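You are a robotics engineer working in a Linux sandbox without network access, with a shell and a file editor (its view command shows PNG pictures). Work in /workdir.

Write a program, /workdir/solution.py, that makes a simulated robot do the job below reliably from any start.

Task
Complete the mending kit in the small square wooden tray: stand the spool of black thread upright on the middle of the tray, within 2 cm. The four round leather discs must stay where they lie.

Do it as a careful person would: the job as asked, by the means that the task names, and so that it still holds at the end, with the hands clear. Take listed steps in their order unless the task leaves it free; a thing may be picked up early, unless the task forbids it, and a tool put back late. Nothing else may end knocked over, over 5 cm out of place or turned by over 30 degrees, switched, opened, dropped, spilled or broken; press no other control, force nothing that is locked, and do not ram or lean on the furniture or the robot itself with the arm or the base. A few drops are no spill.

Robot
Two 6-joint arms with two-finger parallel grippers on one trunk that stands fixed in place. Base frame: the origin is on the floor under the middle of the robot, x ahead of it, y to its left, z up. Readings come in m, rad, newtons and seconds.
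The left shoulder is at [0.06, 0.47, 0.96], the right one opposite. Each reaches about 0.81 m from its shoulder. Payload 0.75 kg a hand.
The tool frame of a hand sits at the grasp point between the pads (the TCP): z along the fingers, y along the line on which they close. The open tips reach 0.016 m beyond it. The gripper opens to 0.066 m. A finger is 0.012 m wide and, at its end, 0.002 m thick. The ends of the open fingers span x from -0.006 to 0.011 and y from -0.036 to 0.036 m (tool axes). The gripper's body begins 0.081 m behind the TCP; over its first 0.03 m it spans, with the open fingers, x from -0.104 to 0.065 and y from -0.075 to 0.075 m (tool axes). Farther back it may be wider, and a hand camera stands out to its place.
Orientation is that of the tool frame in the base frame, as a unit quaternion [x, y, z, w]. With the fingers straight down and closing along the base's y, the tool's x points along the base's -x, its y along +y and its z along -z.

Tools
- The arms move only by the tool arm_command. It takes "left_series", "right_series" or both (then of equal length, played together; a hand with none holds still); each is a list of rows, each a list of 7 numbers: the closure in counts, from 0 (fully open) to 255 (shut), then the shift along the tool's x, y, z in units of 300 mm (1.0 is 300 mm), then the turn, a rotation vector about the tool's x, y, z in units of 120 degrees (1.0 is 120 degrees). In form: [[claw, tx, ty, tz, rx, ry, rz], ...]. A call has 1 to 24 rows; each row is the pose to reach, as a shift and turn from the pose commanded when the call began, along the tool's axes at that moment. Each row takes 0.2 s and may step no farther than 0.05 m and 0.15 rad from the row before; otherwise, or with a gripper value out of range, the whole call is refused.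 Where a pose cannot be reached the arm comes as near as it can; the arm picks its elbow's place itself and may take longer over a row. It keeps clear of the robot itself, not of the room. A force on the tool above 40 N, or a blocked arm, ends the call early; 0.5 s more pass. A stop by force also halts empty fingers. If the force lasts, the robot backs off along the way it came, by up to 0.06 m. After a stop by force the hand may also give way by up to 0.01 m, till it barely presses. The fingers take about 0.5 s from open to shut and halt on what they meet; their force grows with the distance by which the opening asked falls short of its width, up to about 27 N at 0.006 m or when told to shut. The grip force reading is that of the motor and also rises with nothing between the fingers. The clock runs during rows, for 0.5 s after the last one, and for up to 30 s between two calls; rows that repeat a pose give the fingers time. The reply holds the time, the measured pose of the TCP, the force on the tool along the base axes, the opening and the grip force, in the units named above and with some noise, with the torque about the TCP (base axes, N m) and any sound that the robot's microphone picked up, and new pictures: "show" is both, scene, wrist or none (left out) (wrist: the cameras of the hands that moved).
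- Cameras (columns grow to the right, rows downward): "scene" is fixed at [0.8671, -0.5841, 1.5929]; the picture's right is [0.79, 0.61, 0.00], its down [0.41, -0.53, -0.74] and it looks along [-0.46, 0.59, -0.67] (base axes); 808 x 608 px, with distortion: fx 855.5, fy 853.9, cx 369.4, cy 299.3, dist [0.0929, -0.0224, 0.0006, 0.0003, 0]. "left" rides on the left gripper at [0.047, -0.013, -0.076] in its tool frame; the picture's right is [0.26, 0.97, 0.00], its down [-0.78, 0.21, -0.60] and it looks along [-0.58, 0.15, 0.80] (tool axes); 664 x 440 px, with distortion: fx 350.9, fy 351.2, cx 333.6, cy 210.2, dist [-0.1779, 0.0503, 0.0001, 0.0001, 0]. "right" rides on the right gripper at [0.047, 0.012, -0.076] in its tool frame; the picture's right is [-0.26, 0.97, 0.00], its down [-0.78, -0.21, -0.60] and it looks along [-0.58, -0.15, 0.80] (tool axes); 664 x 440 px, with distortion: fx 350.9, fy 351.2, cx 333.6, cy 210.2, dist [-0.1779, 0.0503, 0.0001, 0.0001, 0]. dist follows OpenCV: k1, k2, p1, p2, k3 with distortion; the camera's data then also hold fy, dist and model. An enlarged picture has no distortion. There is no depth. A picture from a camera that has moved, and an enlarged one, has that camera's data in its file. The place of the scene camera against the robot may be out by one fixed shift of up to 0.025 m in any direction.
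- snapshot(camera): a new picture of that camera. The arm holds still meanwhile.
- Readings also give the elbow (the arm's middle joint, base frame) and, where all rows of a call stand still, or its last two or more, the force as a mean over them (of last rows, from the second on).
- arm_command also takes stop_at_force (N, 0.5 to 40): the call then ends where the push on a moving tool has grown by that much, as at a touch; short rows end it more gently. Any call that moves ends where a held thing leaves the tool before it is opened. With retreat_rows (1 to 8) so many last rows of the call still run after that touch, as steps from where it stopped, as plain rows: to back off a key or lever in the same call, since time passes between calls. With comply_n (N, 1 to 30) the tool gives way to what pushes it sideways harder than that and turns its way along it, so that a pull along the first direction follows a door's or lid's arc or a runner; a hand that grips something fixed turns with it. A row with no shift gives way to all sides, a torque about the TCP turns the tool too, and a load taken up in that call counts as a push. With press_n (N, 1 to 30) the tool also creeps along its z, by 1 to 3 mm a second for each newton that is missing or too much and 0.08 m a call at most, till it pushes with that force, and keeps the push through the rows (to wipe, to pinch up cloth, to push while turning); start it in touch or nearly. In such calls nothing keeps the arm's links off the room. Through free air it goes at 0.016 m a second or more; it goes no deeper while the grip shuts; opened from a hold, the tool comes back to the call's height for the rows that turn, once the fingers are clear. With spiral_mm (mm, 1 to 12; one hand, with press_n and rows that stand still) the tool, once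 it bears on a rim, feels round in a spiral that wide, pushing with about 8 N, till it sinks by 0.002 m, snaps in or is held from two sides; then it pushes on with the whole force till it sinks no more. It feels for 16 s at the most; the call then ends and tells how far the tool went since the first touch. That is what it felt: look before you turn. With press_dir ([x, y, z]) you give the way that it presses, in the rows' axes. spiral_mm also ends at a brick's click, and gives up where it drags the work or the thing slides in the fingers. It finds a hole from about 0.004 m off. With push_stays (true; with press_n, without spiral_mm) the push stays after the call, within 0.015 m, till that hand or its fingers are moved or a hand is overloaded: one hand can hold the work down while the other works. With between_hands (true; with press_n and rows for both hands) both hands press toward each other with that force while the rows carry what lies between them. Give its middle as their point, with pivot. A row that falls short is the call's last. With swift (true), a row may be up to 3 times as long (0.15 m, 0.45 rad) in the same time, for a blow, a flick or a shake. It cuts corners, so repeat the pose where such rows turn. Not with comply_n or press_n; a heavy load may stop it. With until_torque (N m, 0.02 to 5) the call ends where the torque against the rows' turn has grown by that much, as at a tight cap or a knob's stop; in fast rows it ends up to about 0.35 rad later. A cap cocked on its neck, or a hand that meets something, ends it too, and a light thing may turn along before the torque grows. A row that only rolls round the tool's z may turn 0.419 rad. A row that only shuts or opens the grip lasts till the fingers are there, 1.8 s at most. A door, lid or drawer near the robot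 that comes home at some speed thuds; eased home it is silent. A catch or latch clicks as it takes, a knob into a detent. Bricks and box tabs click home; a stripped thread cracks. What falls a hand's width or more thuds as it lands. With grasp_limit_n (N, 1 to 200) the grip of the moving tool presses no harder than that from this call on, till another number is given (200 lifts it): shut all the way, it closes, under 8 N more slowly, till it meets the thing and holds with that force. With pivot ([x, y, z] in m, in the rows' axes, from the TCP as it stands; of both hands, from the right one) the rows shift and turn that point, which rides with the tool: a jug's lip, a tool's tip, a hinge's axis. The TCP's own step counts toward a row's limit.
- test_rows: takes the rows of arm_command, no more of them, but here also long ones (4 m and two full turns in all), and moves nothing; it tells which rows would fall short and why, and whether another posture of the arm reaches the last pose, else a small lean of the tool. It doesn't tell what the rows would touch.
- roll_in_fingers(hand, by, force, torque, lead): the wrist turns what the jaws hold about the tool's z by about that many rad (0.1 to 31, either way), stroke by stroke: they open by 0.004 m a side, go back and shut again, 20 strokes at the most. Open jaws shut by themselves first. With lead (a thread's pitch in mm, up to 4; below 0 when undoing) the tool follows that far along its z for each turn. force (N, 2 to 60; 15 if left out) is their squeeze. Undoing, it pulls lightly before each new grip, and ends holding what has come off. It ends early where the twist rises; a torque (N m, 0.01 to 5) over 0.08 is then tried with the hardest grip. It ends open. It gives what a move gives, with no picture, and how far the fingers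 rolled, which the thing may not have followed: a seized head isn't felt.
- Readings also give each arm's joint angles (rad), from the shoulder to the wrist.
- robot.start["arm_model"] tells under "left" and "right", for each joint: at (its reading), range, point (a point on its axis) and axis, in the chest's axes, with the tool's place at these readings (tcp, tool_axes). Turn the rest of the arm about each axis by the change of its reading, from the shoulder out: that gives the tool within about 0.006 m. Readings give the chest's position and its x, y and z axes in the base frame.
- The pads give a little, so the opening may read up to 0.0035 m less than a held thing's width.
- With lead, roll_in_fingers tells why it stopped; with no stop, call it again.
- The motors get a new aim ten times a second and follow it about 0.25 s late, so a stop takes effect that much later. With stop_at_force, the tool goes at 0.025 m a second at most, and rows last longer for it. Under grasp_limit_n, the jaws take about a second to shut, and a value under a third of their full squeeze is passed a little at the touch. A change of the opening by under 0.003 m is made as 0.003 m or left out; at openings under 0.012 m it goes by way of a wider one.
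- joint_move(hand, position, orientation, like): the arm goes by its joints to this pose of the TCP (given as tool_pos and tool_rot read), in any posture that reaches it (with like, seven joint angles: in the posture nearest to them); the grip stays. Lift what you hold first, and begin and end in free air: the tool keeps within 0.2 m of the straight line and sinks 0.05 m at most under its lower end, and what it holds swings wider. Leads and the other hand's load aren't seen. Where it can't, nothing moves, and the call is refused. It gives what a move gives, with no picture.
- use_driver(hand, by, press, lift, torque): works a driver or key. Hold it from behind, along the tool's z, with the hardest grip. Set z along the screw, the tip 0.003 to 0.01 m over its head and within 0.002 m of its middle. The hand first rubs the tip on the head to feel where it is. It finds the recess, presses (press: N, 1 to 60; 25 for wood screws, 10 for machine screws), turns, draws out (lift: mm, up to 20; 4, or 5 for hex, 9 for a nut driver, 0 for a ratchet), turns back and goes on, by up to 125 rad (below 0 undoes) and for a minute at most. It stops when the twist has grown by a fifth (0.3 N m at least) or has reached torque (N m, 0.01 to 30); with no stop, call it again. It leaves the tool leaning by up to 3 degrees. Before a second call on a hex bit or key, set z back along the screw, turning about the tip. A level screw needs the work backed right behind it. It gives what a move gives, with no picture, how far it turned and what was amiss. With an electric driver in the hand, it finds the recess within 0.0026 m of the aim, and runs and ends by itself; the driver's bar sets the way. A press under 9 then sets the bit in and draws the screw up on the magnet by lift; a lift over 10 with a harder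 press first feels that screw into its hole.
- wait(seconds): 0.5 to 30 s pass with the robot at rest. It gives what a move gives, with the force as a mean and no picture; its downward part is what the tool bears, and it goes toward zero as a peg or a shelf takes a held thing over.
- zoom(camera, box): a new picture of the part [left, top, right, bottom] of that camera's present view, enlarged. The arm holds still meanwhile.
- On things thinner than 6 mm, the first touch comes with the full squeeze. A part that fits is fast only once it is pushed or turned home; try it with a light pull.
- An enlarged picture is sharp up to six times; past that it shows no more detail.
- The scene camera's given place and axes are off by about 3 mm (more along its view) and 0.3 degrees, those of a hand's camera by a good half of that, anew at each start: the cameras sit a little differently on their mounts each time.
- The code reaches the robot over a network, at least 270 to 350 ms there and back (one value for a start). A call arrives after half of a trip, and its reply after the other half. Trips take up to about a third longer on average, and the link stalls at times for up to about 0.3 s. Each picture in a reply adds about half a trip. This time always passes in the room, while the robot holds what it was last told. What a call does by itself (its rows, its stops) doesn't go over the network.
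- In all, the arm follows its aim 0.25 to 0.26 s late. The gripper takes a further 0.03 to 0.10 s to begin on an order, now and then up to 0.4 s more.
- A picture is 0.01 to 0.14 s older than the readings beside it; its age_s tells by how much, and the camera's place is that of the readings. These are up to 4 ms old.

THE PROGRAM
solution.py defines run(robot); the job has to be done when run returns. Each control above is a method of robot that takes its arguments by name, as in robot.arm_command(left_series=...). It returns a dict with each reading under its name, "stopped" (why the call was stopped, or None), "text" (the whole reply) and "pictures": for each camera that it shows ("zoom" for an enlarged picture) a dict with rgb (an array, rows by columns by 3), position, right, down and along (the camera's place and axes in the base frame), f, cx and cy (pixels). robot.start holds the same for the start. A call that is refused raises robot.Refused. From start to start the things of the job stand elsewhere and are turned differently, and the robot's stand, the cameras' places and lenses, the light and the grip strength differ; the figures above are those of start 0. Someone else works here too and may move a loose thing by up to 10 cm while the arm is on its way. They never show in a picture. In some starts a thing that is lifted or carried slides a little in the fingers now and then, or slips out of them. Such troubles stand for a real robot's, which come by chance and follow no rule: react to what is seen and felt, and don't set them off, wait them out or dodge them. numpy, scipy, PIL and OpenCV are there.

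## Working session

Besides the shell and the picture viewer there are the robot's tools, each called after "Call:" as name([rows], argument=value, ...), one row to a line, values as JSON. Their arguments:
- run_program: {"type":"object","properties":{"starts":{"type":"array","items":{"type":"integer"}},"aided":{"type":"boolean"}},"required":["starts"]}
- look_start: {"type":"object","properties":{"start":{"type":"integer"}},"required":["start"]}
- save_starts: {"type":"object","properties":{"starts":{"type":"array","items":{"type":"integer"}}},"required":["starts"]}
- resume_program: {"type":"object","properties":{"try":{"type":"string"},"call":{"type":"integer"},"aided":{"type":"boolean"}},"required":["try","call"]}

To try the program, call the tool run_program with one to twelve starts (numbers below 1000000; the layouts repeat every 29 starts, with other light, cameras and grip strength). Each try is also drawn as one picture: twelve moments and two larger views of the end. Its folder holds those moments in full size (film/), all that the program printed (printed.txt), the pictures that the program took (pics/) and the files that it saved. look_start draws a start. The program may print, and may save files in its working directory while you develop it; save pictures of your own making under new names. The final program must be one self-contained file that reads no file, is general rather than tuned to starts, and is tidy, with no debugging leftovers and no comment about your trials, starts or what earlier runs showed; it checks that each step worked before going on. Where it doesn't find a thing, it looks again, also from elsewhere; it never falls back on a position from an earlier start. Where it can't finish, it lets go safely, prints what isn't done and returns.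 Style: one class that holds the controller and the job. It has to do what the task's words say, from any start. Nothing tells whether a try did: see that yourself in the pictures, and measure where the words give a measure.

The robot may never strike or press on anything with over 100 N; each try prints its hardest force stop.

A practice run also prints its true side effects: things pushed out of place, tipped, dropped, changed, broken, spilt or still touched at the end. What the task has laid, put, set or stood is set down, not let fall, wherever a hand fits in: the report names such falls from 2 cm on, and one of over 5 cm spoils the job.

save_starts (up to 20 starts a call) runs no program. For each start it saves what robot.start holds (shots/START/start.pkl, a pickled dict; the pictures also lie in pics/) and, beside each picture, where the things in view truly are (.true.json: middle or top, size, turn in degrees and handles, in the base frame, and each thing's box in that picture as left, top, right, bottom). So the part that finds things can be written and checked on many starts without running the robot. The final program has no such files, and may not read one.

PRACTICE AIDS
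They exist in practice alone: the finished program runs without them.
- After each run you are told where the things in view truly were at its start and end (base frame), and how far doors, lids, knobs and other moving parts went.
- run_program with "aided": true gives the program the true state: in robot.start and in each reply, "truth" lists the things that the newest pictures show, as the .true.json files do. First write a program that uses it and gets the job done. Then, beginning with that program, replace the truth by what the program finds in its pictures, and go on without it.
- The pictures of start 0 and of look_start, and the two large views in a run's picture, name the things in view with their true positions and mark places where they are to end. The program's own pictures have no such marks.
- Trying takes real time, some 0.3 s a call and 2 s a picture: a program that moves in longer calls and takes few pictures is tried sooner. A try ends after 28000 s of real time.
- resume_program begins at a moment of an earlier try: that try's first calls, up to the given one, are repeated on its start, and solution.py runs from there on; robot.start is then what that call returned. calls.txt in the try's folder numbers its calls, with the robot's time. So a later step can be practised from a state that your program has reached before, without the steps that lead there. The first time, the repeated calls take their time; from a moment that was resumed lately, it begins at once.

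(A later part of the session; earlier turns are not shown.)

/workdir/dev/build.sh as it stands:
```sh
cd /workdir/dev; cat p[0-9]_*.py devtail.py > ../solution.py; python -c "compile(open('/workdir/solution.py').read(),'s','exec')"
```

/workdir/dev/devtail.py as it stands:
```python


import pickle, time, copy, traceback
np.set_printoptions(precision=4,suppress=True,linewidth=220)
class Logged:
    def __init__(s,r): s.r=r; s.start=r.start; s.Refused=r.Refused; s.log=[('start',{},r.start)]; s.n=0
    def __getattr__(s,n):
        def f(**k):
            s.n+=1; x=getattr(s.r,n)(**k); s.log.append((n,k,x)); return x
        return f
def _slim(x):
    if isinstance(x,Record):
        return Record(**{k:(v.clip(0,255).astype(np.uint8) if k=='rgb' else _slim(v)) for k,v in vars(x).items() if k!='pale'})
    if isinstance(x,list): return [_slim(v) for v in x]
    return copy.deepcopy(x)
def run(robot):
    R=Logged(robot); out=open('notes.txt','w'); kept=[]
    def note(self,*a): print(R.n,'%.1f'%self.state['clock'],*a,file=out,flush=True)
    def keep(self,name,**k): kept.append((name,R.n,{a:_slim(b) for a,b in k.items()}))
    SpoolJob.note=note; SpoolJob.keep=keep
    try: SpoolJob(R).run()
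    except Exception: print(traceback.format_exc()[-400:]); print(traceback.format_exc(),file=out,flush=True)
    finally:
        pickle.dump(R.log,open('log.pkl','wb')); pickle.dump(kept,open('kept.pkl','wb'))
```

```bash
cd /workdir/dev && sh build.sh && wc -l p*.py devtail.py && cat p1_head.py p5_job.py
```

```text
   73 p1_head.py
  337 p2_see.py
   97 p3_room.py
  154 p4_kin.py
  533 p5_job.py
   24 devtail.py
 1218 total
"""Stands the spool of thread upright on the middle of the wooden tray."""
from itertools import combinations, product
from types import SimpleNamespace as Record

import cv2
import numpy as np
from scipy import ndimage
from scipy.optimize import least_squares
from scipy.spatial.transform import Rotation

UP = np.array([0.0, 0.0, 1.0])
TABLE_Z = 0.75
JOINTS = [0, 1, 3, 4, 5, 6]
ATTEMPTS = 8
GOOD_OFFSET = 0.012

# The hand and its moves, in metres.
FULL_OPENING, NARROW_OPENING, EMPTY_OPENING = 0.066, 0.034, 0.007
STAND_OFF = 0.07
# Up to these leans of the hand, its camera sees the spool well enough, and also the ground round its foot.
SPOOL_SEEN, FOOT_SEEN = np.radians(47), np.radians(35)
# Ways to grip: how far above the spool's middle, how far toward the fingertips, and how much each is liked.
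GRIPS = [(0.017, 0.003, 0.003), (0.02, 0.007, 0.0)]
FAST, CARRY, SLOW = 0.03, 0.02, 0.008

# The map of the table: its first corner, its cells' size and their numbers.
MAP_CORNER, MAP_CELL, MAP_SHAPE = np.array([0.15, -0.6, TABLE_Z]), 0.004, (200, 300, 48)
SURVEY_HALF = 0.19
TABLE_MIDDLE = np.array([0.55, 0.0, TABLE_Z])
SWEEP = [np.array([x, y, TABLE_Z]) for x in (0.45, 0.65) for y in (-0.3, -0.1, 0.1, 0.3)]

# The things, in metres.
SPOOL_HALF, FLANGE_RADIUS, FLANGE_THICK, THREAD_RADIUS = 0.028, 0.0102, 0.0054, 0.0085
TRAY_HALF, TRAY_CORNER, TRAY_RIM, TRAY_FLOOR = 0.0525, 0.011, 0.012, 0.004
DISC_RADIUS, DISC_OFFSET, DISC_EDGE = 0.018, 0.027, 0.0058
WOOD = (215, 175, 115)
DISCS = [((1, 1), (175, 45, 50)), ((1, -1), (170, 112, 70)),
         ((-1, -1), (235, 230, 220)), ((-1, 1), (62, 58, 62))]

# Corners of a finger's blade and of its root: tool x, distance from the pad, tool z.
FINGER_PARTS = [
    [(x, u, z) for x, thick, z in [(-0.001, 0.003, 0.016), (0.011, 0.003, 0.016),
                                   (0.022, 0.018, -0.04), (-0.022, 0.02, -0.058)] for u in (0, thick)],
    [(x, u, z) for x, z in [(0.022, -0.04), (0.033, -0.053), (0.03, -0.068), (-0.024, -0.068),
                            (-0.022, -0.058)] for u in (0, 0.022)]]


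def unit(v):
    return v / np.maximum(np.linalg.norm(v, axis=-1, keepdims=True), 1e-9)


def turn(vector):
    return Rotation.from_rotvec(vector).as_matrix()


def turn_vector(matrix):
    return Rotation.from_matrix(matrix).as_rotvec()


def angle_between(a, b):
    return np.arccos(np.clip(np.sum(unit(a) * unit(b), axis=-1), -1, 1))


def heading(angle):
    return np.stack([np.cos(angle), np.sin(angle), 0 * angle], -1)


def frame_about(axis):
    """A rotation matrix whose third column is the given axis."""
    side = unit(np.cross(np.eye(3)[np.argmin(np.abs(axis))], axis))
    return np.column_stack([side, np.cross(axis, side), axis])


# ---------------------------------------------------------------- the job

class SpoolJob:
    """Finds spool and tray, carries the spool over with one arm or both in turn, and checks how it stands."""

    def __init__(self, robot):
        self.robot, self.state = robot, robot.start
        self.arms = [describe_arm(robot.start, hand) for hand in ("left", "right")]
        self.heights = np.full(MAP_SHAPE[:2], np.nan)
        self.field = np.ones(MAP_SHAPE)
        self.spool = self.tray = self.overview = self.stopover = None

    # ---- moving

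    def joints(self, arm):
        return np.array(self.state[arm.hand + "_joint angles"])[JOINTS] * arm.signs

    def pose(self, arm):
        return tool_pose(arm, self.joints(arm) + arm.offset)

    def opening(self, arm):
        return self.state[arm.hand + "_grip_width"]

    def send(self, arm, commands):
        """Commands rows of joint angles, as steps of the tool that the robot accepts."""
        steps = [arm.command]
        for q in np.clip(commands + commands[-1:], arm.low - 0.02, arm.high):
            (p0, p1), (r0, r1) = tool_pose(arm, np.array([steps[-1], q]))
            parts = int(max(np.linalg.norm(p1 - p0) / 0.045, np.linalg.norm(turn_vector(r0.T @ r1)) / 0.135)) + 1
            steps += list(np.linspace(steps[-1], q, parts + 1)[1:])
        for first in range(0, len(steps) - 1, 24):
            positions, axes = tool_pose(arm, np.array(steps[first:first + 25]))
            rows = np.column_stack([np.full(len(axes) - 1, arm.claw), (positions[1:] - positions[0]) @ axes[0] / 0.3,
                                    turn_vector(axes[0].T @ axes[1:]) / np.radians(120)])
            self.state = self.robot.arm_command(**{arm.hand + "_series": rows.tolist()}, show="none")
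            if self.state["stopped"]:
                arm.command = self.joints(arm) - arm.lag.mean(0)
                raise RuntimeError(f"the {arm.hand} arm was stopped: {self.state['stopped']}")
            arm.command = steps[first + len(rows)]

    def grip(self, arm, opening):
        arm.claw = int(round(255 * (1 - opening / FULL_OPENING)))
        self.send(arm, [arm.command] * 3)

    def follow(self, arm, path, step, free=True):
        """Leads the arm along a path of joint angles, commanding ahead by what each joint's friction holds back."""
        arm.parked = False
        here = start = self.joints(arm)
        lag, way, commands = here - arm.command, np.zeros(6), []
        for q in paced(arm, path, step):
            moving = np.abs(q - here) > 0.002
            way, here = np.where(moving, np.sign(q - here), way), np.where(moving, q, here)
            lag = np.where(way > 0, np.minimum(arm.lag[0], lag), np.where(way < 0, np.maximum(arm.lag[1], lag), lag))
            commands.append(here - lag)
        self.send(arm, commands)
        now = self.joints(arm)
        self.note('follow', arm.hand, 'way', way.astype(int), 'moved', ((now - start) * 1000).round().astype(int), 'lag', ((now - arm.command) * 1000).round().astype(int), 'err', ((now - path[-1]) * 1000).round().astype(int), 'mm', ((tool_pose(arm, now)[0] - tool_pose(arm, path[-1])[0]) * 1000).round(1))
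        for side, sign in enumerate((1, -1) if free else ()):
            turned = (way == sign) & ((np.abs(now - start) > 0.003) | ((path[-1] - now) * sign > 0.002))
            arm.lag[side] += np.where(turned, np.clip(0.6 * (now - arm.command - arm.lag[side]), -0.012, 0.012), 0)

    def move(self, arm, position, axes, step=SLOW, free=True):
        """Moves the tool in a straight line."""
        self.follow(arm, straight(arm, self.joints(arm), position, axes), step, free)

    def travel(self, arm, position, axes):
        """Moves the tool up, over whatever is or may be in the way, and down to the pose."""
        here, facing = self.pose(arm)
        body = hand_points(self.opening(arm))
        if arm.load:
            body = np.vstack([body, spool_points(arm.load)])
        tops = ndimage.maximum_filter(np.nan_to_num(self.heights, nan=TABLE_Z + 0.1), 11) + 0.015
        goal = joint_angles(arm, position, axes)
        for level in np.arange(TABLE_Z + 0.08, TABLE_Z + 0.3, 0.01):
            rise = straight(arm, self.joints(arm), here + UP * max(level - here[2], 0), facing)
            fall = straight(arm, goal, position + UP * max(level - position[2], 0), axes)[::-1]
            across = np.linspace(rise[-1], fall[0], 24)
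            positions, frames = tool_pose(arm, across + arm.offset)
            points = positions[:, None] + body @ np.swapaxes(frames, 1, 2)
            if np.all(points[..., 2] > tops[map_cells(points)[:2]]):
                break
        self.note('travel level', round(level, 3))
        self.follow(arm, np.vstack([rise, across, fall]), CARRY if arm.load else FAST)

    def back_off(self, arm):
        """Draws the fingers back along their own direction."""
        position, axes = self.pose(arm)
        self.move(arm, position - STAND_OFF * axes[:, 2], axes)

    def lift(self, arm):
        """Raises the hand and its load, drifting away from what stands near."""
        position, axes = self.pose(arm)
        body = position + np.vstack([hand_points(self.opening(arm)), spool_points(arm.load)]) @ axes.T
        ways = 0.06 * UP + np.vstack([np.zeros(3), 0.025 * heading(np.linspace(0, 2 * np.pi, 8, endpoint=False))])
        ways = ways[joint_room(arm, position + ways, np.array([axes] * len(ways))) > 0]
        way = max([0.06 * UP, *ways], key=lambda way: sum(min(self.gaps(body + part * way).min(), 0.02) for part in (0.25, 0.5, 0.75, 1)))
        self.note('lift', way.round(3))
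        self.move(arm, position + way, axes)

    def park(self, arm):
        """Brings the arm to rest high up before its shoulder; the joint move also makes its command known."""
        if arm.parked:
            return
        q = resting_angles(arm, np.array(self.robot.start["pictures"]["scene"]["position"]))
        if arm.command is not None:
            self.travel(arm, *tool_pose(arm, q + arm.offset))
        position, axes = tool_pose(arm, q)
        self.state = self.robot.joint_move(hand=arm.hand, position=position.tolist(),
                                           orientation=Rotation.from_matrix(axes).as_quat().tolist(),
                                           like=np.insert(q * arm.signs, 2, 0).tolist())
        arm.command, arm.parked = q, True
        if arm.claw and not arm.load:
            self.grip(arm, FULL_OPENING)

    # ---- looking

    def look(self, arm, picture=None):
        """A view from the hand's camera, put where the hand truly is, with the fingers and their load masked."""
        view = make_view(picture or self.robot.snapshot(camera=arm.hand)["pictures"][arm.hand])
        view.joints, view.tool, view.whole = self.joints(arm), tool_pose(arm, self.joints(arm)), view.usable.copy()
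        self.relocate(arm, view)
        bodies = [(np.array(part) + [0, self.opening(arm) / 2, 0]) * [1, side, 1] for side in (-1, 1) for part in FINGER_PARTS]
        for corners in bodies + ([spool_points(arm.load)] if arm.load else []):
            mask_out(view, view.tool[0] + corners @ view.tool[1].T, int(view.f / 40))
        return view

    def relocate(self, arm, view, *fits):
        """Moves a view, and what was found in it, by what has since been learnt of the joints' errors."""
        (old, old_axes), (new, new_axes) = view.tool, tool_pose(arm, view.joints + arm.offset)
        change = new_axes @ old_axes.T
        view.position, view.axes, view.tool = new + change @ (view.position - old), view.axes @ change.T, (new, new_axes)
        for fit in fits:
            fit.origin, fit.axis, fit.axes = new + change @ (fit.origin - old), change @ fit.axis, change @ fit.axes

    def calibrate(self, arm, view, fit, spot):
        """Adds a sighting of a thing that stands level at a spot, and works out the joints' errors anew."""
        position, axes = view.tool
        sight = unit(fit.origin - view.position)
        flat = unit(sight * [1, 1, 0])
        depth_spread = 0.02 * np.linalg.norm(fit.origin - view.position)
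        tilt_spreads = (0.008, 0.008) if spot.flat else (0.04, 0.015)
        arm.sightings = arm.sightings[-11:] + [Record(
            joints=view.joints, origin=(fit.origin - position) @ axes, axis=fit.axis @ axes, spot=spot,
            shift_weight=frame_about(sight) / [0.0015, 0.0015, depth_spread],
            tilt_weight=np.column_stack([flat, np.cross(UP, flat)]) / tilt_spreads)]
        spots = list({id(seen.spot): seen.spot for seen in arm.sightings}.values())

        def residuals(x):
            for each, xy in zip(spots, x[6:].reshape(-1, 2)):
                each.place[:2] = xy
            poses = tool_pose(arm, np.array([seen.joints for seen in arm.sightings]) + x[:6])
            gaps = [np.append((p + r @ seen.origin - seen.spot.place) @ seen.shift_weight, r @ seen.axis @ seen.tilt_weight)
                    for seen, p, r in zip(arm.sightings, *poses)]
            return np.append(np.array(gaps) * 0.9 ** np.arange(len(gaps))[::-1, None], x[:6] / [0.025, 0.02, 0.025, 0.05, 0.05, 0.05])

        x = least_squares(residuals, np.concatenate([arm.offset] + [each.place[:2] for each in spots]), loss="soft_l1").x
        residuals(x)
        arm.offset = x[:6]
        self.relocate(arm, view, fit)
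        self.note('calibrate', arm.hand, 'score %.2f' % fit.score, 'at', fit.origin.round(4), 'tilt', np.degrees(fit.axis[:2]).round(1), 'offset', np.degrees(arm.offset).round(1))

    def enlarge(self, arm, view, place, size):
        """An enlarged view of a place."""
        local = view.axes @ (place - view.position)
        pixel = cv2.projectPoints(local[None], np.zeros(3), np.zeros(3), *view.lens)[0].ravel()
        half = np.array([1.5, 1]) * np.clip(size * view.f / local[2], 40, 150)
        pixel = np.clip(pixel, half, view.size - half)
        box = np.concatenate([pixel - half, pixel + half]).astype(int).tolist()
        return self.look(arm, self.robot.zoom(camera=arm.hand, box=box)["pictures"]["zoom"])

    def search_spool(self, view, middle, radius):
        """Fits of the spool, standing or lying, round a place; the best come first."""
        def within(points):
            return np.linalg.norm((points - middle)[:, :2], axis=1) < radius

        fits = [fit_spool(view, *guess) for guess in spool_guesses(view, False, within, TABLE_Z + np.array([-0.015, 0, 0.015]), 4)]
        return sorted((fit for fit in fits if fit.score > 0.45), key=lambda fit: -fit.score)

    def search_tray(self, view, middle, half):
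        """The tray's fit round a place, or None."""
        centre, axes, likeness = tray_guess(view, middle, half)
        fit = fit_tray(view, centre, axes)
        fit = fit_tray(view, fit.origin, fit.axes, reach=0.003)
        self.note('search_tray', '%.2f %.2f' % (likeness, fit.score), fit.origin.round(3))
        return fit if likeness > 0.45 and fit.score > 0.5 else None

    def survey(self, arm, spot, find=None):
        """Maps the things round a spot from four views; find(view, place) fits the thing that is there."""
        views, fits = [], []
        for above_tips, yaw in [(-0.001, 0.16), (-0.001, -0.16), (0.02, -0.13), (0.02, 0.13)]:
            self.travel(arm, *viewpoint(arm, spot.place, 0.36, above_tips, yaw))
            views.append(self.look(arm))
            if find:
                fits.append(find(views[-1], spot.place))
                self.keep('sfit', view=views[-1], fit=fits[-1])
                if not fits[-1]:
                    raise RuntimeError("what was seen a moment ago is no longer there")
                self.calibrate(arm, views[-1], fits[-1], spot)
        for view, fit in zip(views, fits):
            self.relocate(arm, view, fit)
            sight = unit(fit.origin - view.position)
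            view.position = spot.place - sight * (sight @ (spot.place - view.position))
        points = relief(views, spot.place)
        if find and not spot.flat:
            points = points[np.linalg.norm((points - spot.place)[:, :2], axis=1) > 0.019]
        seen = sum(sample(view.usable, project(view, map_places(TABLE_Z + 0.07))) for view in views) > 1
< truncated lines 288-354 >
...r("the spool is not to be seen")

    def free_spot(self, arm):
        """A bare spot of the table, well clear of other things, that both arms reach."""
        middle = np.mean([each.shoulder for each in self.arms], 0) * [1, 1, 0] + [0.46, 0, TABLE_Z]
        views = self.survey(arm, Record(place=middle))
        votes = np.array([bare_table(view) for view in views])
        bare = (votes.sum(0) > 1) & (bare_table(self.overview) >= 0)
        places = map_places(TABLE_Z)
        reach = np.max([np.linalg.norm((places - each.shoulder)[..., :2], axis=2) for each in self.arms], 0)
        room = ndimage.distance_transform_edt(bare) * MAP_CELL
        worth = np.minimum(room, 0.06) - 0.1 * np.abs(reach - 0.64) - np.maximum(reach - 0.69, 0)
        best = np.unravel_index(np.argmax(worth), worth.shape)
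        self.note('free spot', places[best], room[best])
        self.keep('bare', bare=bare, votes=votes, scene=bare_table(self.overview))
        if room[best] < 0.025:
            raise RuntimeError("there is no free spot on the table")
        return places[best]

    # ---- planning

    def gaps(self, points):
        """The distances of points from the things on the table."""
        return ndimage.map_coordinates(self.field, np.moveaxis((points - MAP_CORNER) / MAP_CELL, -1, 0), order=1, mode="nearest")

    def best_pose(self, arm, hold, centre, axis):
        """The tool pose at a spool's place that leaves the most room, with its worth and its gap to other things."""
        positions, axes = poses_round(hold, centre, axis)
        stops = [positions, positions - STAND_OFF * axes[..., 2], positions + 0.06 * UP]
        room = np.min([joint_room(arm, stop, axes) for stop in stops], 0)
        if room.max() < 0.002:
            return None
        positions, axes, room = (part[room >= 0.002] for part in (positions, axes, room))
        hand = hand_points(NARROW_OPENING)
        points = positions[:, None] + hand @ np.swapaxes(axes, 1, 2)
        gaps = np.array([self.gaps(points - back * STAND_OFF * axes[:, None, :, 2] + rise * UP).min(1) for back, rise in
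                         [(0, 0), (0.2, 0), (0.4, 0), (0.6, 0), (0.8, 0), (1, 0), (0.9, 0.012), (1, 0.03)]])
        gap = np.minimum(gaps.min(0), points[:, hand[:, 2] < -0.05, 2].min(1) - TABLE_Z - 0.002)
        twist = np.abs(joint_angles(arm, positions, axes)[:, 3])
        worth = np.interp(gap, [-0.1, 0, 0.008, 0.018, 0.035], [-0.3, 0, 0.02, 0.032, 0.036])
        worth += 0.2 * np.minimum(room, 0.016) - 0.001 * twist + 0.5 * np.sum(np.minimum(gaps - 0.006, 0), 0)
        best = np.argmax(worth)
        return Record(position=positions[best], axes=axes[best], worth=worth[best], gap=gap[best], room=room[best], hold=hold)

    def plan_grip(self, arm, goal):
        """The best way to take the spool so that it can also be stood at the goal, or None."""
        plans = []
        for lean, (height, depth, merit) in product(np.radians(np.arange(10, 71, 2)), GRIPS):
            take = self.best_pose(arm, holding(lean, height, depth), self.spool.place, UP)
            put = take and self.best_pose(arm, take.hold, goal + SPOOL_HALF * UP, UP)
            if put:
                cost = 0.005 * lean + (0.01 + 0.06 * (lean - SPOOL_SEEN)) * (lean > SPOOL_SEEN)
                plans.append((take.worth + 0.5 * put.worth + merit - cost, take, put, lean))
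        if not plans:
            return None
        _, take, put, lean = max(plans, key=lambda plan: plan[0])
        self.note('plan', arm.hand, 'lean', np.degrees(lean).round(), take.hold.height, *[f'| gap {p.gap:.3f} room {p.room:.3f} yaw {np.degrees(np.arctan2(p.axes[1, 2], p.axes[0, 2]) - bearing(arm, p.position)):.0f}' for p in (take, put)])
        self.keep('plan', take=take, put=put, spool=self.spool.place)
        return take

    # ---- handling

    def sight_spool(self, arm, centre, reach):
        """Where the spool stands, seen from close by; the place expected if only its top shows."""
        view = self.look(arm)
        fit = track_spool(view, centre, UP, reach)
        self.keep('fit', view=view, fit=fit)
        self.note('sight %.2f %.2f' % (fit.score, fit.match), np.round(fit.seams, 2), ((fit.origin - centre) @ view.tool[1] * 1000).round(1))
        if min(fit.seams) > 0.4 and fit.match > 0.52 and fit.score > 0.15:
            self.calibrate(arm, view, fit, self.spool)
            return fit.origin
        if fit.seams[1] > 0.5 and np.linalg.norm(np.cross(fit.origin - centre, unit(centre - view.position))) < 0.006:
            return centre
        raise RuntimeError("the spool is no longer where it was seen")

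    def pick(self, arm, plan):
        """Closes in on the spool, looking again at every stop from which it shows well, and grips it."""
        axes, hold = plan.axes, plan.hold
        in_sight = lean_of(hold) < SPOOL_SEEN
        steep = pitched(axes, lean_of(hold) - FOOT_SEEN)
        self.grip(arm, NARROW_OPENING)
        self.travel(arm, self.spool.place + hold.height * UP - steep @ (hold.pinch + STAND_OFF * UP), steep)
        centre = self.sight_spool(arm, self.spool.place, 0.016)
        if not in_sight:
            self.move(arm, centre - axes @ (hold.origin + STAND_OFF * UP), axes)
        for back in (STAND_OFF / 2, 0, 0, 0):
            self.move(arm, centre - axes @ (hold.origin + back * UP), axes)
            if in_sight:
                centre = self.sight_spool(arm, centre, 0.008)
            position, facing = self.pose(arm)
            miss = np.abs((centre + hold.height * UP - position) @ facing - hold.pinch) / [0.003, 0.003, 0.005]
            self.note('miss', (((centre + hold.height * UP - position) @ facing - hold.pinch) * 1000).round(1))
            if miss.max() < 1:
                break
        if miss.max() > 2:
            raise RuntimeError("the fingers do not get to the spool")
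        self.grip(arm, 0)
        self.note('grip', self.opening(arm), self.state[arm.hand + '_grasp_force'])
        if not EMPTY_OPENING < self.opening(arm) < 0.024:
            raise RuntimeError("the fingers missed the spool")
        arm.load = Record(origin=(centre - position) @ facing * [1, 0, 1], axis=unit(UP @ facing * [1, 0, 1]))
        self.check_load(arm)
        self.lift(arm)

    def check_load(self, arm):
        """Measures how the spool sits in the fingers, where it may have slid or swung."""
        if self.opening(arm) < EMPTY_OPENING:
            raise RuntimeError("the spool slipped out of the fingers")
        view = self.look(arm)
        if lean_of(arm.load) > SPOOL_SEEN + 0.05:
            self.keep('load', view=view, fit=None, load=arm.load)
            return view
        position, axes = view.tool
        unmasked = Record(**{**vars(view), "usable": view.whole})
        fits = []
        for swing in (0, -0.15, 0.15, -0.3, 0.3):
            swung = axes @ turn([0, swing, 0])
            fit = track_spool(unmasked, position + swung @ arm.load.origin, swung @ arm.load.axis, 0.008)
            origin, axis = (fit.origin - position) @ axes, fit.axis @ axes
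            change = np.linalg.norm(origin - arm.load.origin) + SPOOL_HALF * angle_between(axis, arm.load.axis)
            fits.append((fit.match - min(15 * change, 0.08) - 15 * abs(origin[1]), Record(origin=origin, axis=axis), fit))
        worth, load, fit = max(fits, key=lambda entry: entry[0])
        self.keep('load', view=unmasked, fit=fit, load=arm.load)
        self.note('load worth %.2f match %.2f' % (worth, fit.match), (load.origin * 1000).round(1), np.degrees(load.axis).round(1), 'was', (arm.load.origin * 1000).round(1), np.degrees(arm.load.axis).round(1), self.opening(arm))
        if worth > 0.45:
            arm.load = load
        return view

    def set_down(self, arm, foot, on_tray):
        """Stands the held spool at a place: lowers it until the arm no longer follows, lets go and draws back."""
        plan = self.best_pose(arm, arm.load, foot + SPOOL_HALF * UP, UP)
        if not plan:
            raise RuntimeError("the place for the spool is out of reach")
        axes = plan.axes
        self.travel(arm, plan.position + 0.03 * UP, pitched(axes, lean_of(arm.load) - FOOT_SEEN) if on_tray else axes)
        for height in (0.012, 0.0):
            view = self.check_load(arm)
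            if on_tray and height:
                fit = track_tray(view, self.tray.fit.origin, self.tray.fit.axes, 0.015)
                self.keep('tray', view=view, fit=fit)
                self.note('hover tray %.2f' % fit.score, ((fit.origin - self.tray.fit.origin) * 1000).round(1))
                if fit.score < 0.45:
                    raise RuntimeError("the tray is not under the spool")
                self.calibrate(arm, view, fit, self.tray)
                foot = fit.origin + TRAY_FLOOR * UP
            axes = turn(np.cross(axes @ arm.load.axis, UP)) @ axes
            goal = foot + SPOOL_HALF * UP - axes @ arm.load.origin
            self.move(arm, goal + height * UP, axes, free=height > 0)
        for depth in np.arange(0.005, 0.03, 0.004):
            self.move(arm, goal - depth * UP, axes, free=False)
            position, facing = self.pose(arm)
            self.note('foot', depth, ((position + facing @ (arm.load.origin - SPOOL_HALF * arm.load.axis) - foot) * 1000).round(1))
            if position[2] > goal[2] - depth + 0.004:
                break
        else:
            raise RuntimeError("the spool met nothing to stand on")
        self.send(arm, [self.joints(arm) - 0.75 * arm.lag.mean(0)])
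        arm.load = None
        self.spool = Record(place=foot + SPOOL_HALF * UP)
        self.grip(arm, NARROW_OPENING)
        self.note('released', ((self.pose(arm)[0] - position) * 1000).round(1))
        self.back_off(arm)

    def offset_on_tray(self, arm):
        """How far the spool stands from the tray's middle; infinite if it is not seen standing there."""
        view = self.look_at(arm, self.tray.place, 0.24, 0.004)
        tray = track_tray(view, self.tray.fit.origin, self.tray.fit.axes, 0.02)
        spool = track_spool(view, tray.origin + (TRAY_FLOOR + SPOOL_HALF) * tray.axis, tray.axis, 0.02)
        self.keep('fit', view=view, fit=spool)
        sight = unit(spool.origin - view.position)
        centre = spool.origin + sight * (TRAY_FLOOR + SPOOL_HALF - (spool.origin - tray.origin) @ tray.axis) / (sight @ tray.axis)
        self.note('final tray %.2f spool %.2f %.2f' % (tray.score, spool.score, spool.match), ((centre - tray.origin) * 1000).round(1), np.degrees(angle_between(spool.axis, tray.axis)).round(1))
        if tray.score < 0.45 or spool.score + spool.match < 0.95 or angle_between(spool.axis, tray.axis) > 0.15:
            return np.inf
        return np.linalg.norm(np.cross(centre - tray.origin, tray.axis))

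    # ---- the steps of the job

    def withdraw(self):
        """Brings both hands clear of the table, from whatever state a setback has left."""
        for arm in self.arms:
            if self.opening(arm) < EMPTY_OPENING:
                arm.load = None
            if arm.command is not None and not arm.parked and not arm.load:
                if self.opening(arm) < 0.03:
                    self.grip(arm, NARROW_OPENING)
                if self.pose(arm)[0][2] < TABLE_Z + 0.08:
                    self.back_off(arm)
            self.park(arm)

    def reaches_tray(self, arm):
        return distance_from(arm, self.tray.place) <= max(0.76, min(distance_from(each, self.tray.place) for each in self.arms))

    def fetch(self):
        """Finds the spool and, unless it already stands in its place, takes it up; gives the arm."""
        self.take_overview()
        places = [fit.origin for fit in self.search_spool(self.overview, TABLE_MIDDLE, 0.4)[:2] if fit.score > 0.56]
        places += [self.spool.place] if self.spool else []
        arm = self.find_spool(places + sorted(SWEEP, key=lambda place: np.linalg.norm(place - TABLE_MIDDLE)))
        if arm is not self.arm_for(self.spool.place):
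            arm = self.find_spool([self.spool.place])
        direct = self.reaches_tray(arm)
        if direct:
            self.find_tray(arm)
            if np.linalg.norm((self.spool.place - self.tray.place)[:2]) < 0.02 and self.offset_on_tray(arm) < GOOD_OFFSET:
                return arm
            self.survey(arm, self.tray, lambda view, place: self.search_tray(view, place, 0.04))
        self.survey(arm, self.spool, lambda view, place: next(iter(self.search_spool(view, place, 0.03)), None))
        plan, self.stopover = direct and self.plan_grip(arm, self.tray.place + TRAY_FLOOR * UP), None
        if not plan or plan.gap < 0.002:
            spot = self.free_spot(arm)
            detour = self.plan_grip(arm, spot)
            if detour and (not plan or detour.gap > plan.gap + 0.003):
                plan, self.stopover = detour, spot
        if not plan or plan.gap < -0.005:
            arm.setbacks += 1
            raise RuntimeError("there is no room for the hand at the spool")
        self.pick(arm, plan)
        return arm

    def deliver(self, arm):
        """Stands the held spool on the tray, or on a free spot from where it can be taken there; tells which."""
        if self.stopover is None:
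            last = self.tray.place
            self.find_tray(arm)
            self.check_load(arm)
            if np.linalg.norm(self.tray.place - last) > 0.03:
                self.survey(arm, self.tray)
            foot = self.tray.fit.origin + TRAY_FLOOR * UP
            plan = self.best_pose(arm, arm.load, foot + SPOOL_HALF * UP, UP)
            if plan and plan.gap > 0.001:
                self.set_down(arm, foot, True)
                return True
            self.stopover = self.free_spot(arm)
        self.set_down(arm, self.stopover, False)
        return False

    def run(self):
        offset, troubles = np.inf, (RuntimeError, ValueError, self.robot.Refused)
        for _ in range(ATTEMPTS):
            try:
                self.withdraw()
                arm = next((arm for arm in self.arms if arm.load), None) or self.fetch()
                if not arm.load or self.deliver(arm):
                    offset = self.offset_on_tray(arm)
                if offset < GOOD_OFFSET:
                    break
            except troubles as trouble:
                print("Starting over:", trouble)
                self.note("Starting over:", trouble, self.state["text"][-200:].replace("\n"," "))
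        try:
            for arm in self.arms:
                if arm.load and self.opening(arm) > EMPTY_OPENING:
                    self.set_down(arm, self.spool.place - SPOOL_HALF * UP, False)
            self.withdraw()
        except troubles as trouble:
            print("The hands could not be brought clear:", trouble)
        if offset < 0.02:
            print(f"Done: the spool stands {offset * 1000:.0f} mm from the middle of the tray.")
        else:
            print("Not done: the spool does not stand on the middle of the tray.")
```

```bash
cd /workdir/dev && sed -n 205,290p p5_job.py; cat devtail.py; cat nn.sh
```

```text
            points = points[np.linalg.norm((points - spot.place)[:, :2], axis=1) > 0.019]
        seen = sum(sample(view.usable, project(view, map_places(TABLE_Z + 0.07))) for view in views) > 1
        seen &= np.abs(map_places(0) - spot.place)[..., :2].max(2) < SURVEY_HALF
        heights = height_map(points)
        self.heights = np.where(seen, heights, np.fmax(self.heights, np.where(heights > TABLE_Z, heights, np.nan)))
        self.field = distance_field(self.heights)
        self.keep('survey', spot=spot, views=views, heights=self.heights, points=points)
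        return views

    def arm_for(self, place):
        """The arm to take a spool at this place: if possible one that also reaches the tray."""
        def effort(arm):
            near, far = distance_from(arm, place), distance_from(arm, self.tray.place if self.tray else place)
            return max(near, far) + (near > 0.745) * near + 0.03 * arm.setbacks

        return min(self.arms, key=effort)

    def look_at(self, arm, place, distance, above_tips, aside=0.0):
        """Brings this arm's camera over a place, with the other arm out of the way."""
        for other in self.arms:
            if other is not arm:
                self.park(other)
        self.travel(arm, *viewpoint(arm, place, distance, above_tips, aside=aside))
        return self.look(arm)

    def take_overview(self):
        """Looks at the table with the scene camera and places the tray roughly, with the hands' cameras if need be."""
        picture = self.robot.snapshot(camera="scene") if self.overview else self.robot.start
        self.overview = make_view(picture["pictures"]["scene"])
        self.keep('scene', view=self.overview)
        fit = self.search_tray(self.overview, TABLE_MIDDLE, 0.32)
        for place in [] if self.tray else SWEEP:
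            fit = fit or self.search_tray(self.look_at(self.arm_for(place), place, 0.4, 0.004), place, 0.18)
        if fit:
            self.tray = Record(place=np.append(fit.origin[:2], TABLE_Z), hand=None)
        if not self.tray:
            raise RuntimeError("the tray is not to be seen")

    def find_tray(self, arm):
        """Looks for the tray with the hand's camera, past its load, first where it was last seen."""
        last = self.tray.place
        for distance, shift, side in [(0.3, 0, 1), (0.4, 0, -1), (0.4, 0.1, 1), (0.4, -0.1, -1)]:
            aside = 0.036 * side * np.sign(-arm.eye[1]) if arm.load else 0.0
            view = self.look_at(arm, last + shift * heading(bearing(arm, last)), distance, 0.008, aside)
            fit = self.search_tray(view, last, 0.14)
            self.keep('tray', view=view, fit=fit)
            if fit:
                if self.tray.hand != arm.hand or np.linalg.norm((fit.origin - last)[:2]) > 0.015:
                    self.tray = Record(place=np.append(fit.origin[:2], TABLE_Z), flat=True, hand=arm.hand)
                self.calibrate(arm, view, fit, self.tray)
                self.tray.fit = fit
                return
        raise RuntimeError("the tray is not to be seen")

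    def find_spool(self, places):
        """Looks round each of these places until an enlarged picture confirms the spool; gives the arm that saw it."""
        for place in places:
            arm = self.arm_for(place)
            view = self.look_at(arm, np.append(place[:2], TABLE_Z + SPOOL_HALF), 0.36, 0.004)
            for guess in self.search_spool(view, place, 0.2)[:2]:
                close = self.enlarge(arm, view, guess.origin, 0.04)
                fit = track_spool(close, guess.origin, guess.axis, 0.004)
                self.keep('fit', view=close, fit=fit)
                self.note('zoom %.2f -> %.2f %.2f' % (guess.score, fit.score, fit.match), guess.origin.round(3), fit.origin.round(3))
                if fit.score + fit.match > 1.05:
                    self.spool = Record(place=np.append(fit.origin[:2], TABLE_Z + SPOOL_HALF), flat=False)
                    self.calibrate(arm, close, fit, self.spool)
                    return arm
        raise RuntimeError("the spool is not to be seen")

    def free_spot(self, arm):
        """A bare spot of the table, well clear of other things, that both arms reach."""
        middle = np.mean([each.shoulder for each in self.arms], 0) * [1, 1, 0] + [0.46, 0, TABLE_Z]
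        views = self.survey(arm, Record(place=middle))
        votes = np.array([bare_table(view) for view in views])
        bare = (votes.sum(0) > 1) & (bare_table(self.overview) >= 0)
        places = map_places(TABLE_Z)
        reach = np.max([np.linalg.norm((places - each.shoulder)[..., :2], axis=2) for each in self.arms], 0)
        room = ndimage.distance_transform_edt(bare) * MAP_CELL
        worth = np.minimum(room, 0.06) - 0.1 * np.abs(reach - 0.64) - np.maximum(reach - 0.69, 0)
        best = np.unravel_index(np.argmax(worth), worth.shape)
        self.note('free spot', places[best], room[best])
        self.keep('bare', bare=bare, votes=votes, scene=bare_table(self.overview))
        if room[best] < 0.025:
            raise RuntimeError("there is no free spot on the table")
        return places[best]


import pickle, time, copy, traceback
np.set_printoptions(precision=4,suppress=True,linewidth=220)
class Logged:
    def __init__(s,r): s.r=r; s.start=r.start; s.Refused=r.Refused; s.log=[('start',{},r.start)]; s.n=0
    def __getattr__(s,n):
        def f(**k):
            s.n+=1; x=getattr(s.r,n)(**k); s.log.append((n,k,x)); return x
        return f
def _slim(x):
    if isinstance(x,Record):
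        return Record(**{k:(v.clip(0,255).astype(np.uint8) if k=='rgb' else _slim(v)) for k,v in vars(x).items() if k!='pale'})
    if isinstance(x,list): return [_slim(v) for v in x]
    return copy.deepcopy(x)
def run(robot):
    R=Logged(robot); out=open('notes.txt','w'); kept=[]
    def note(self,*a): print(R.n,'%.1f'%self.state['clock'],*a,file=out,flush=True)
    def keep(self,name,**k): kept.append((name,R.n,{a:_slim(b) for a,b in k.items()}))
    SpoolJob.note=note; SpoolJob.keep=keep
    try: SpoolJob(R).run()
    except Exception: print(traceback.format_exc()[-400:]); print(traceback.format_exc(),file=out,flush=True)
    finally:
        pickle.dump(R.log,open('log.pkl','wb')); pickle.dump(kept,open('kept.pkl','wb'))
#!/bin/sh
# notes without routine lines
grep -v -e ' follow ' -e travel -e calibrate -e search_tray /workdir/runs/$1/notes.txt | cut -c1-190
```

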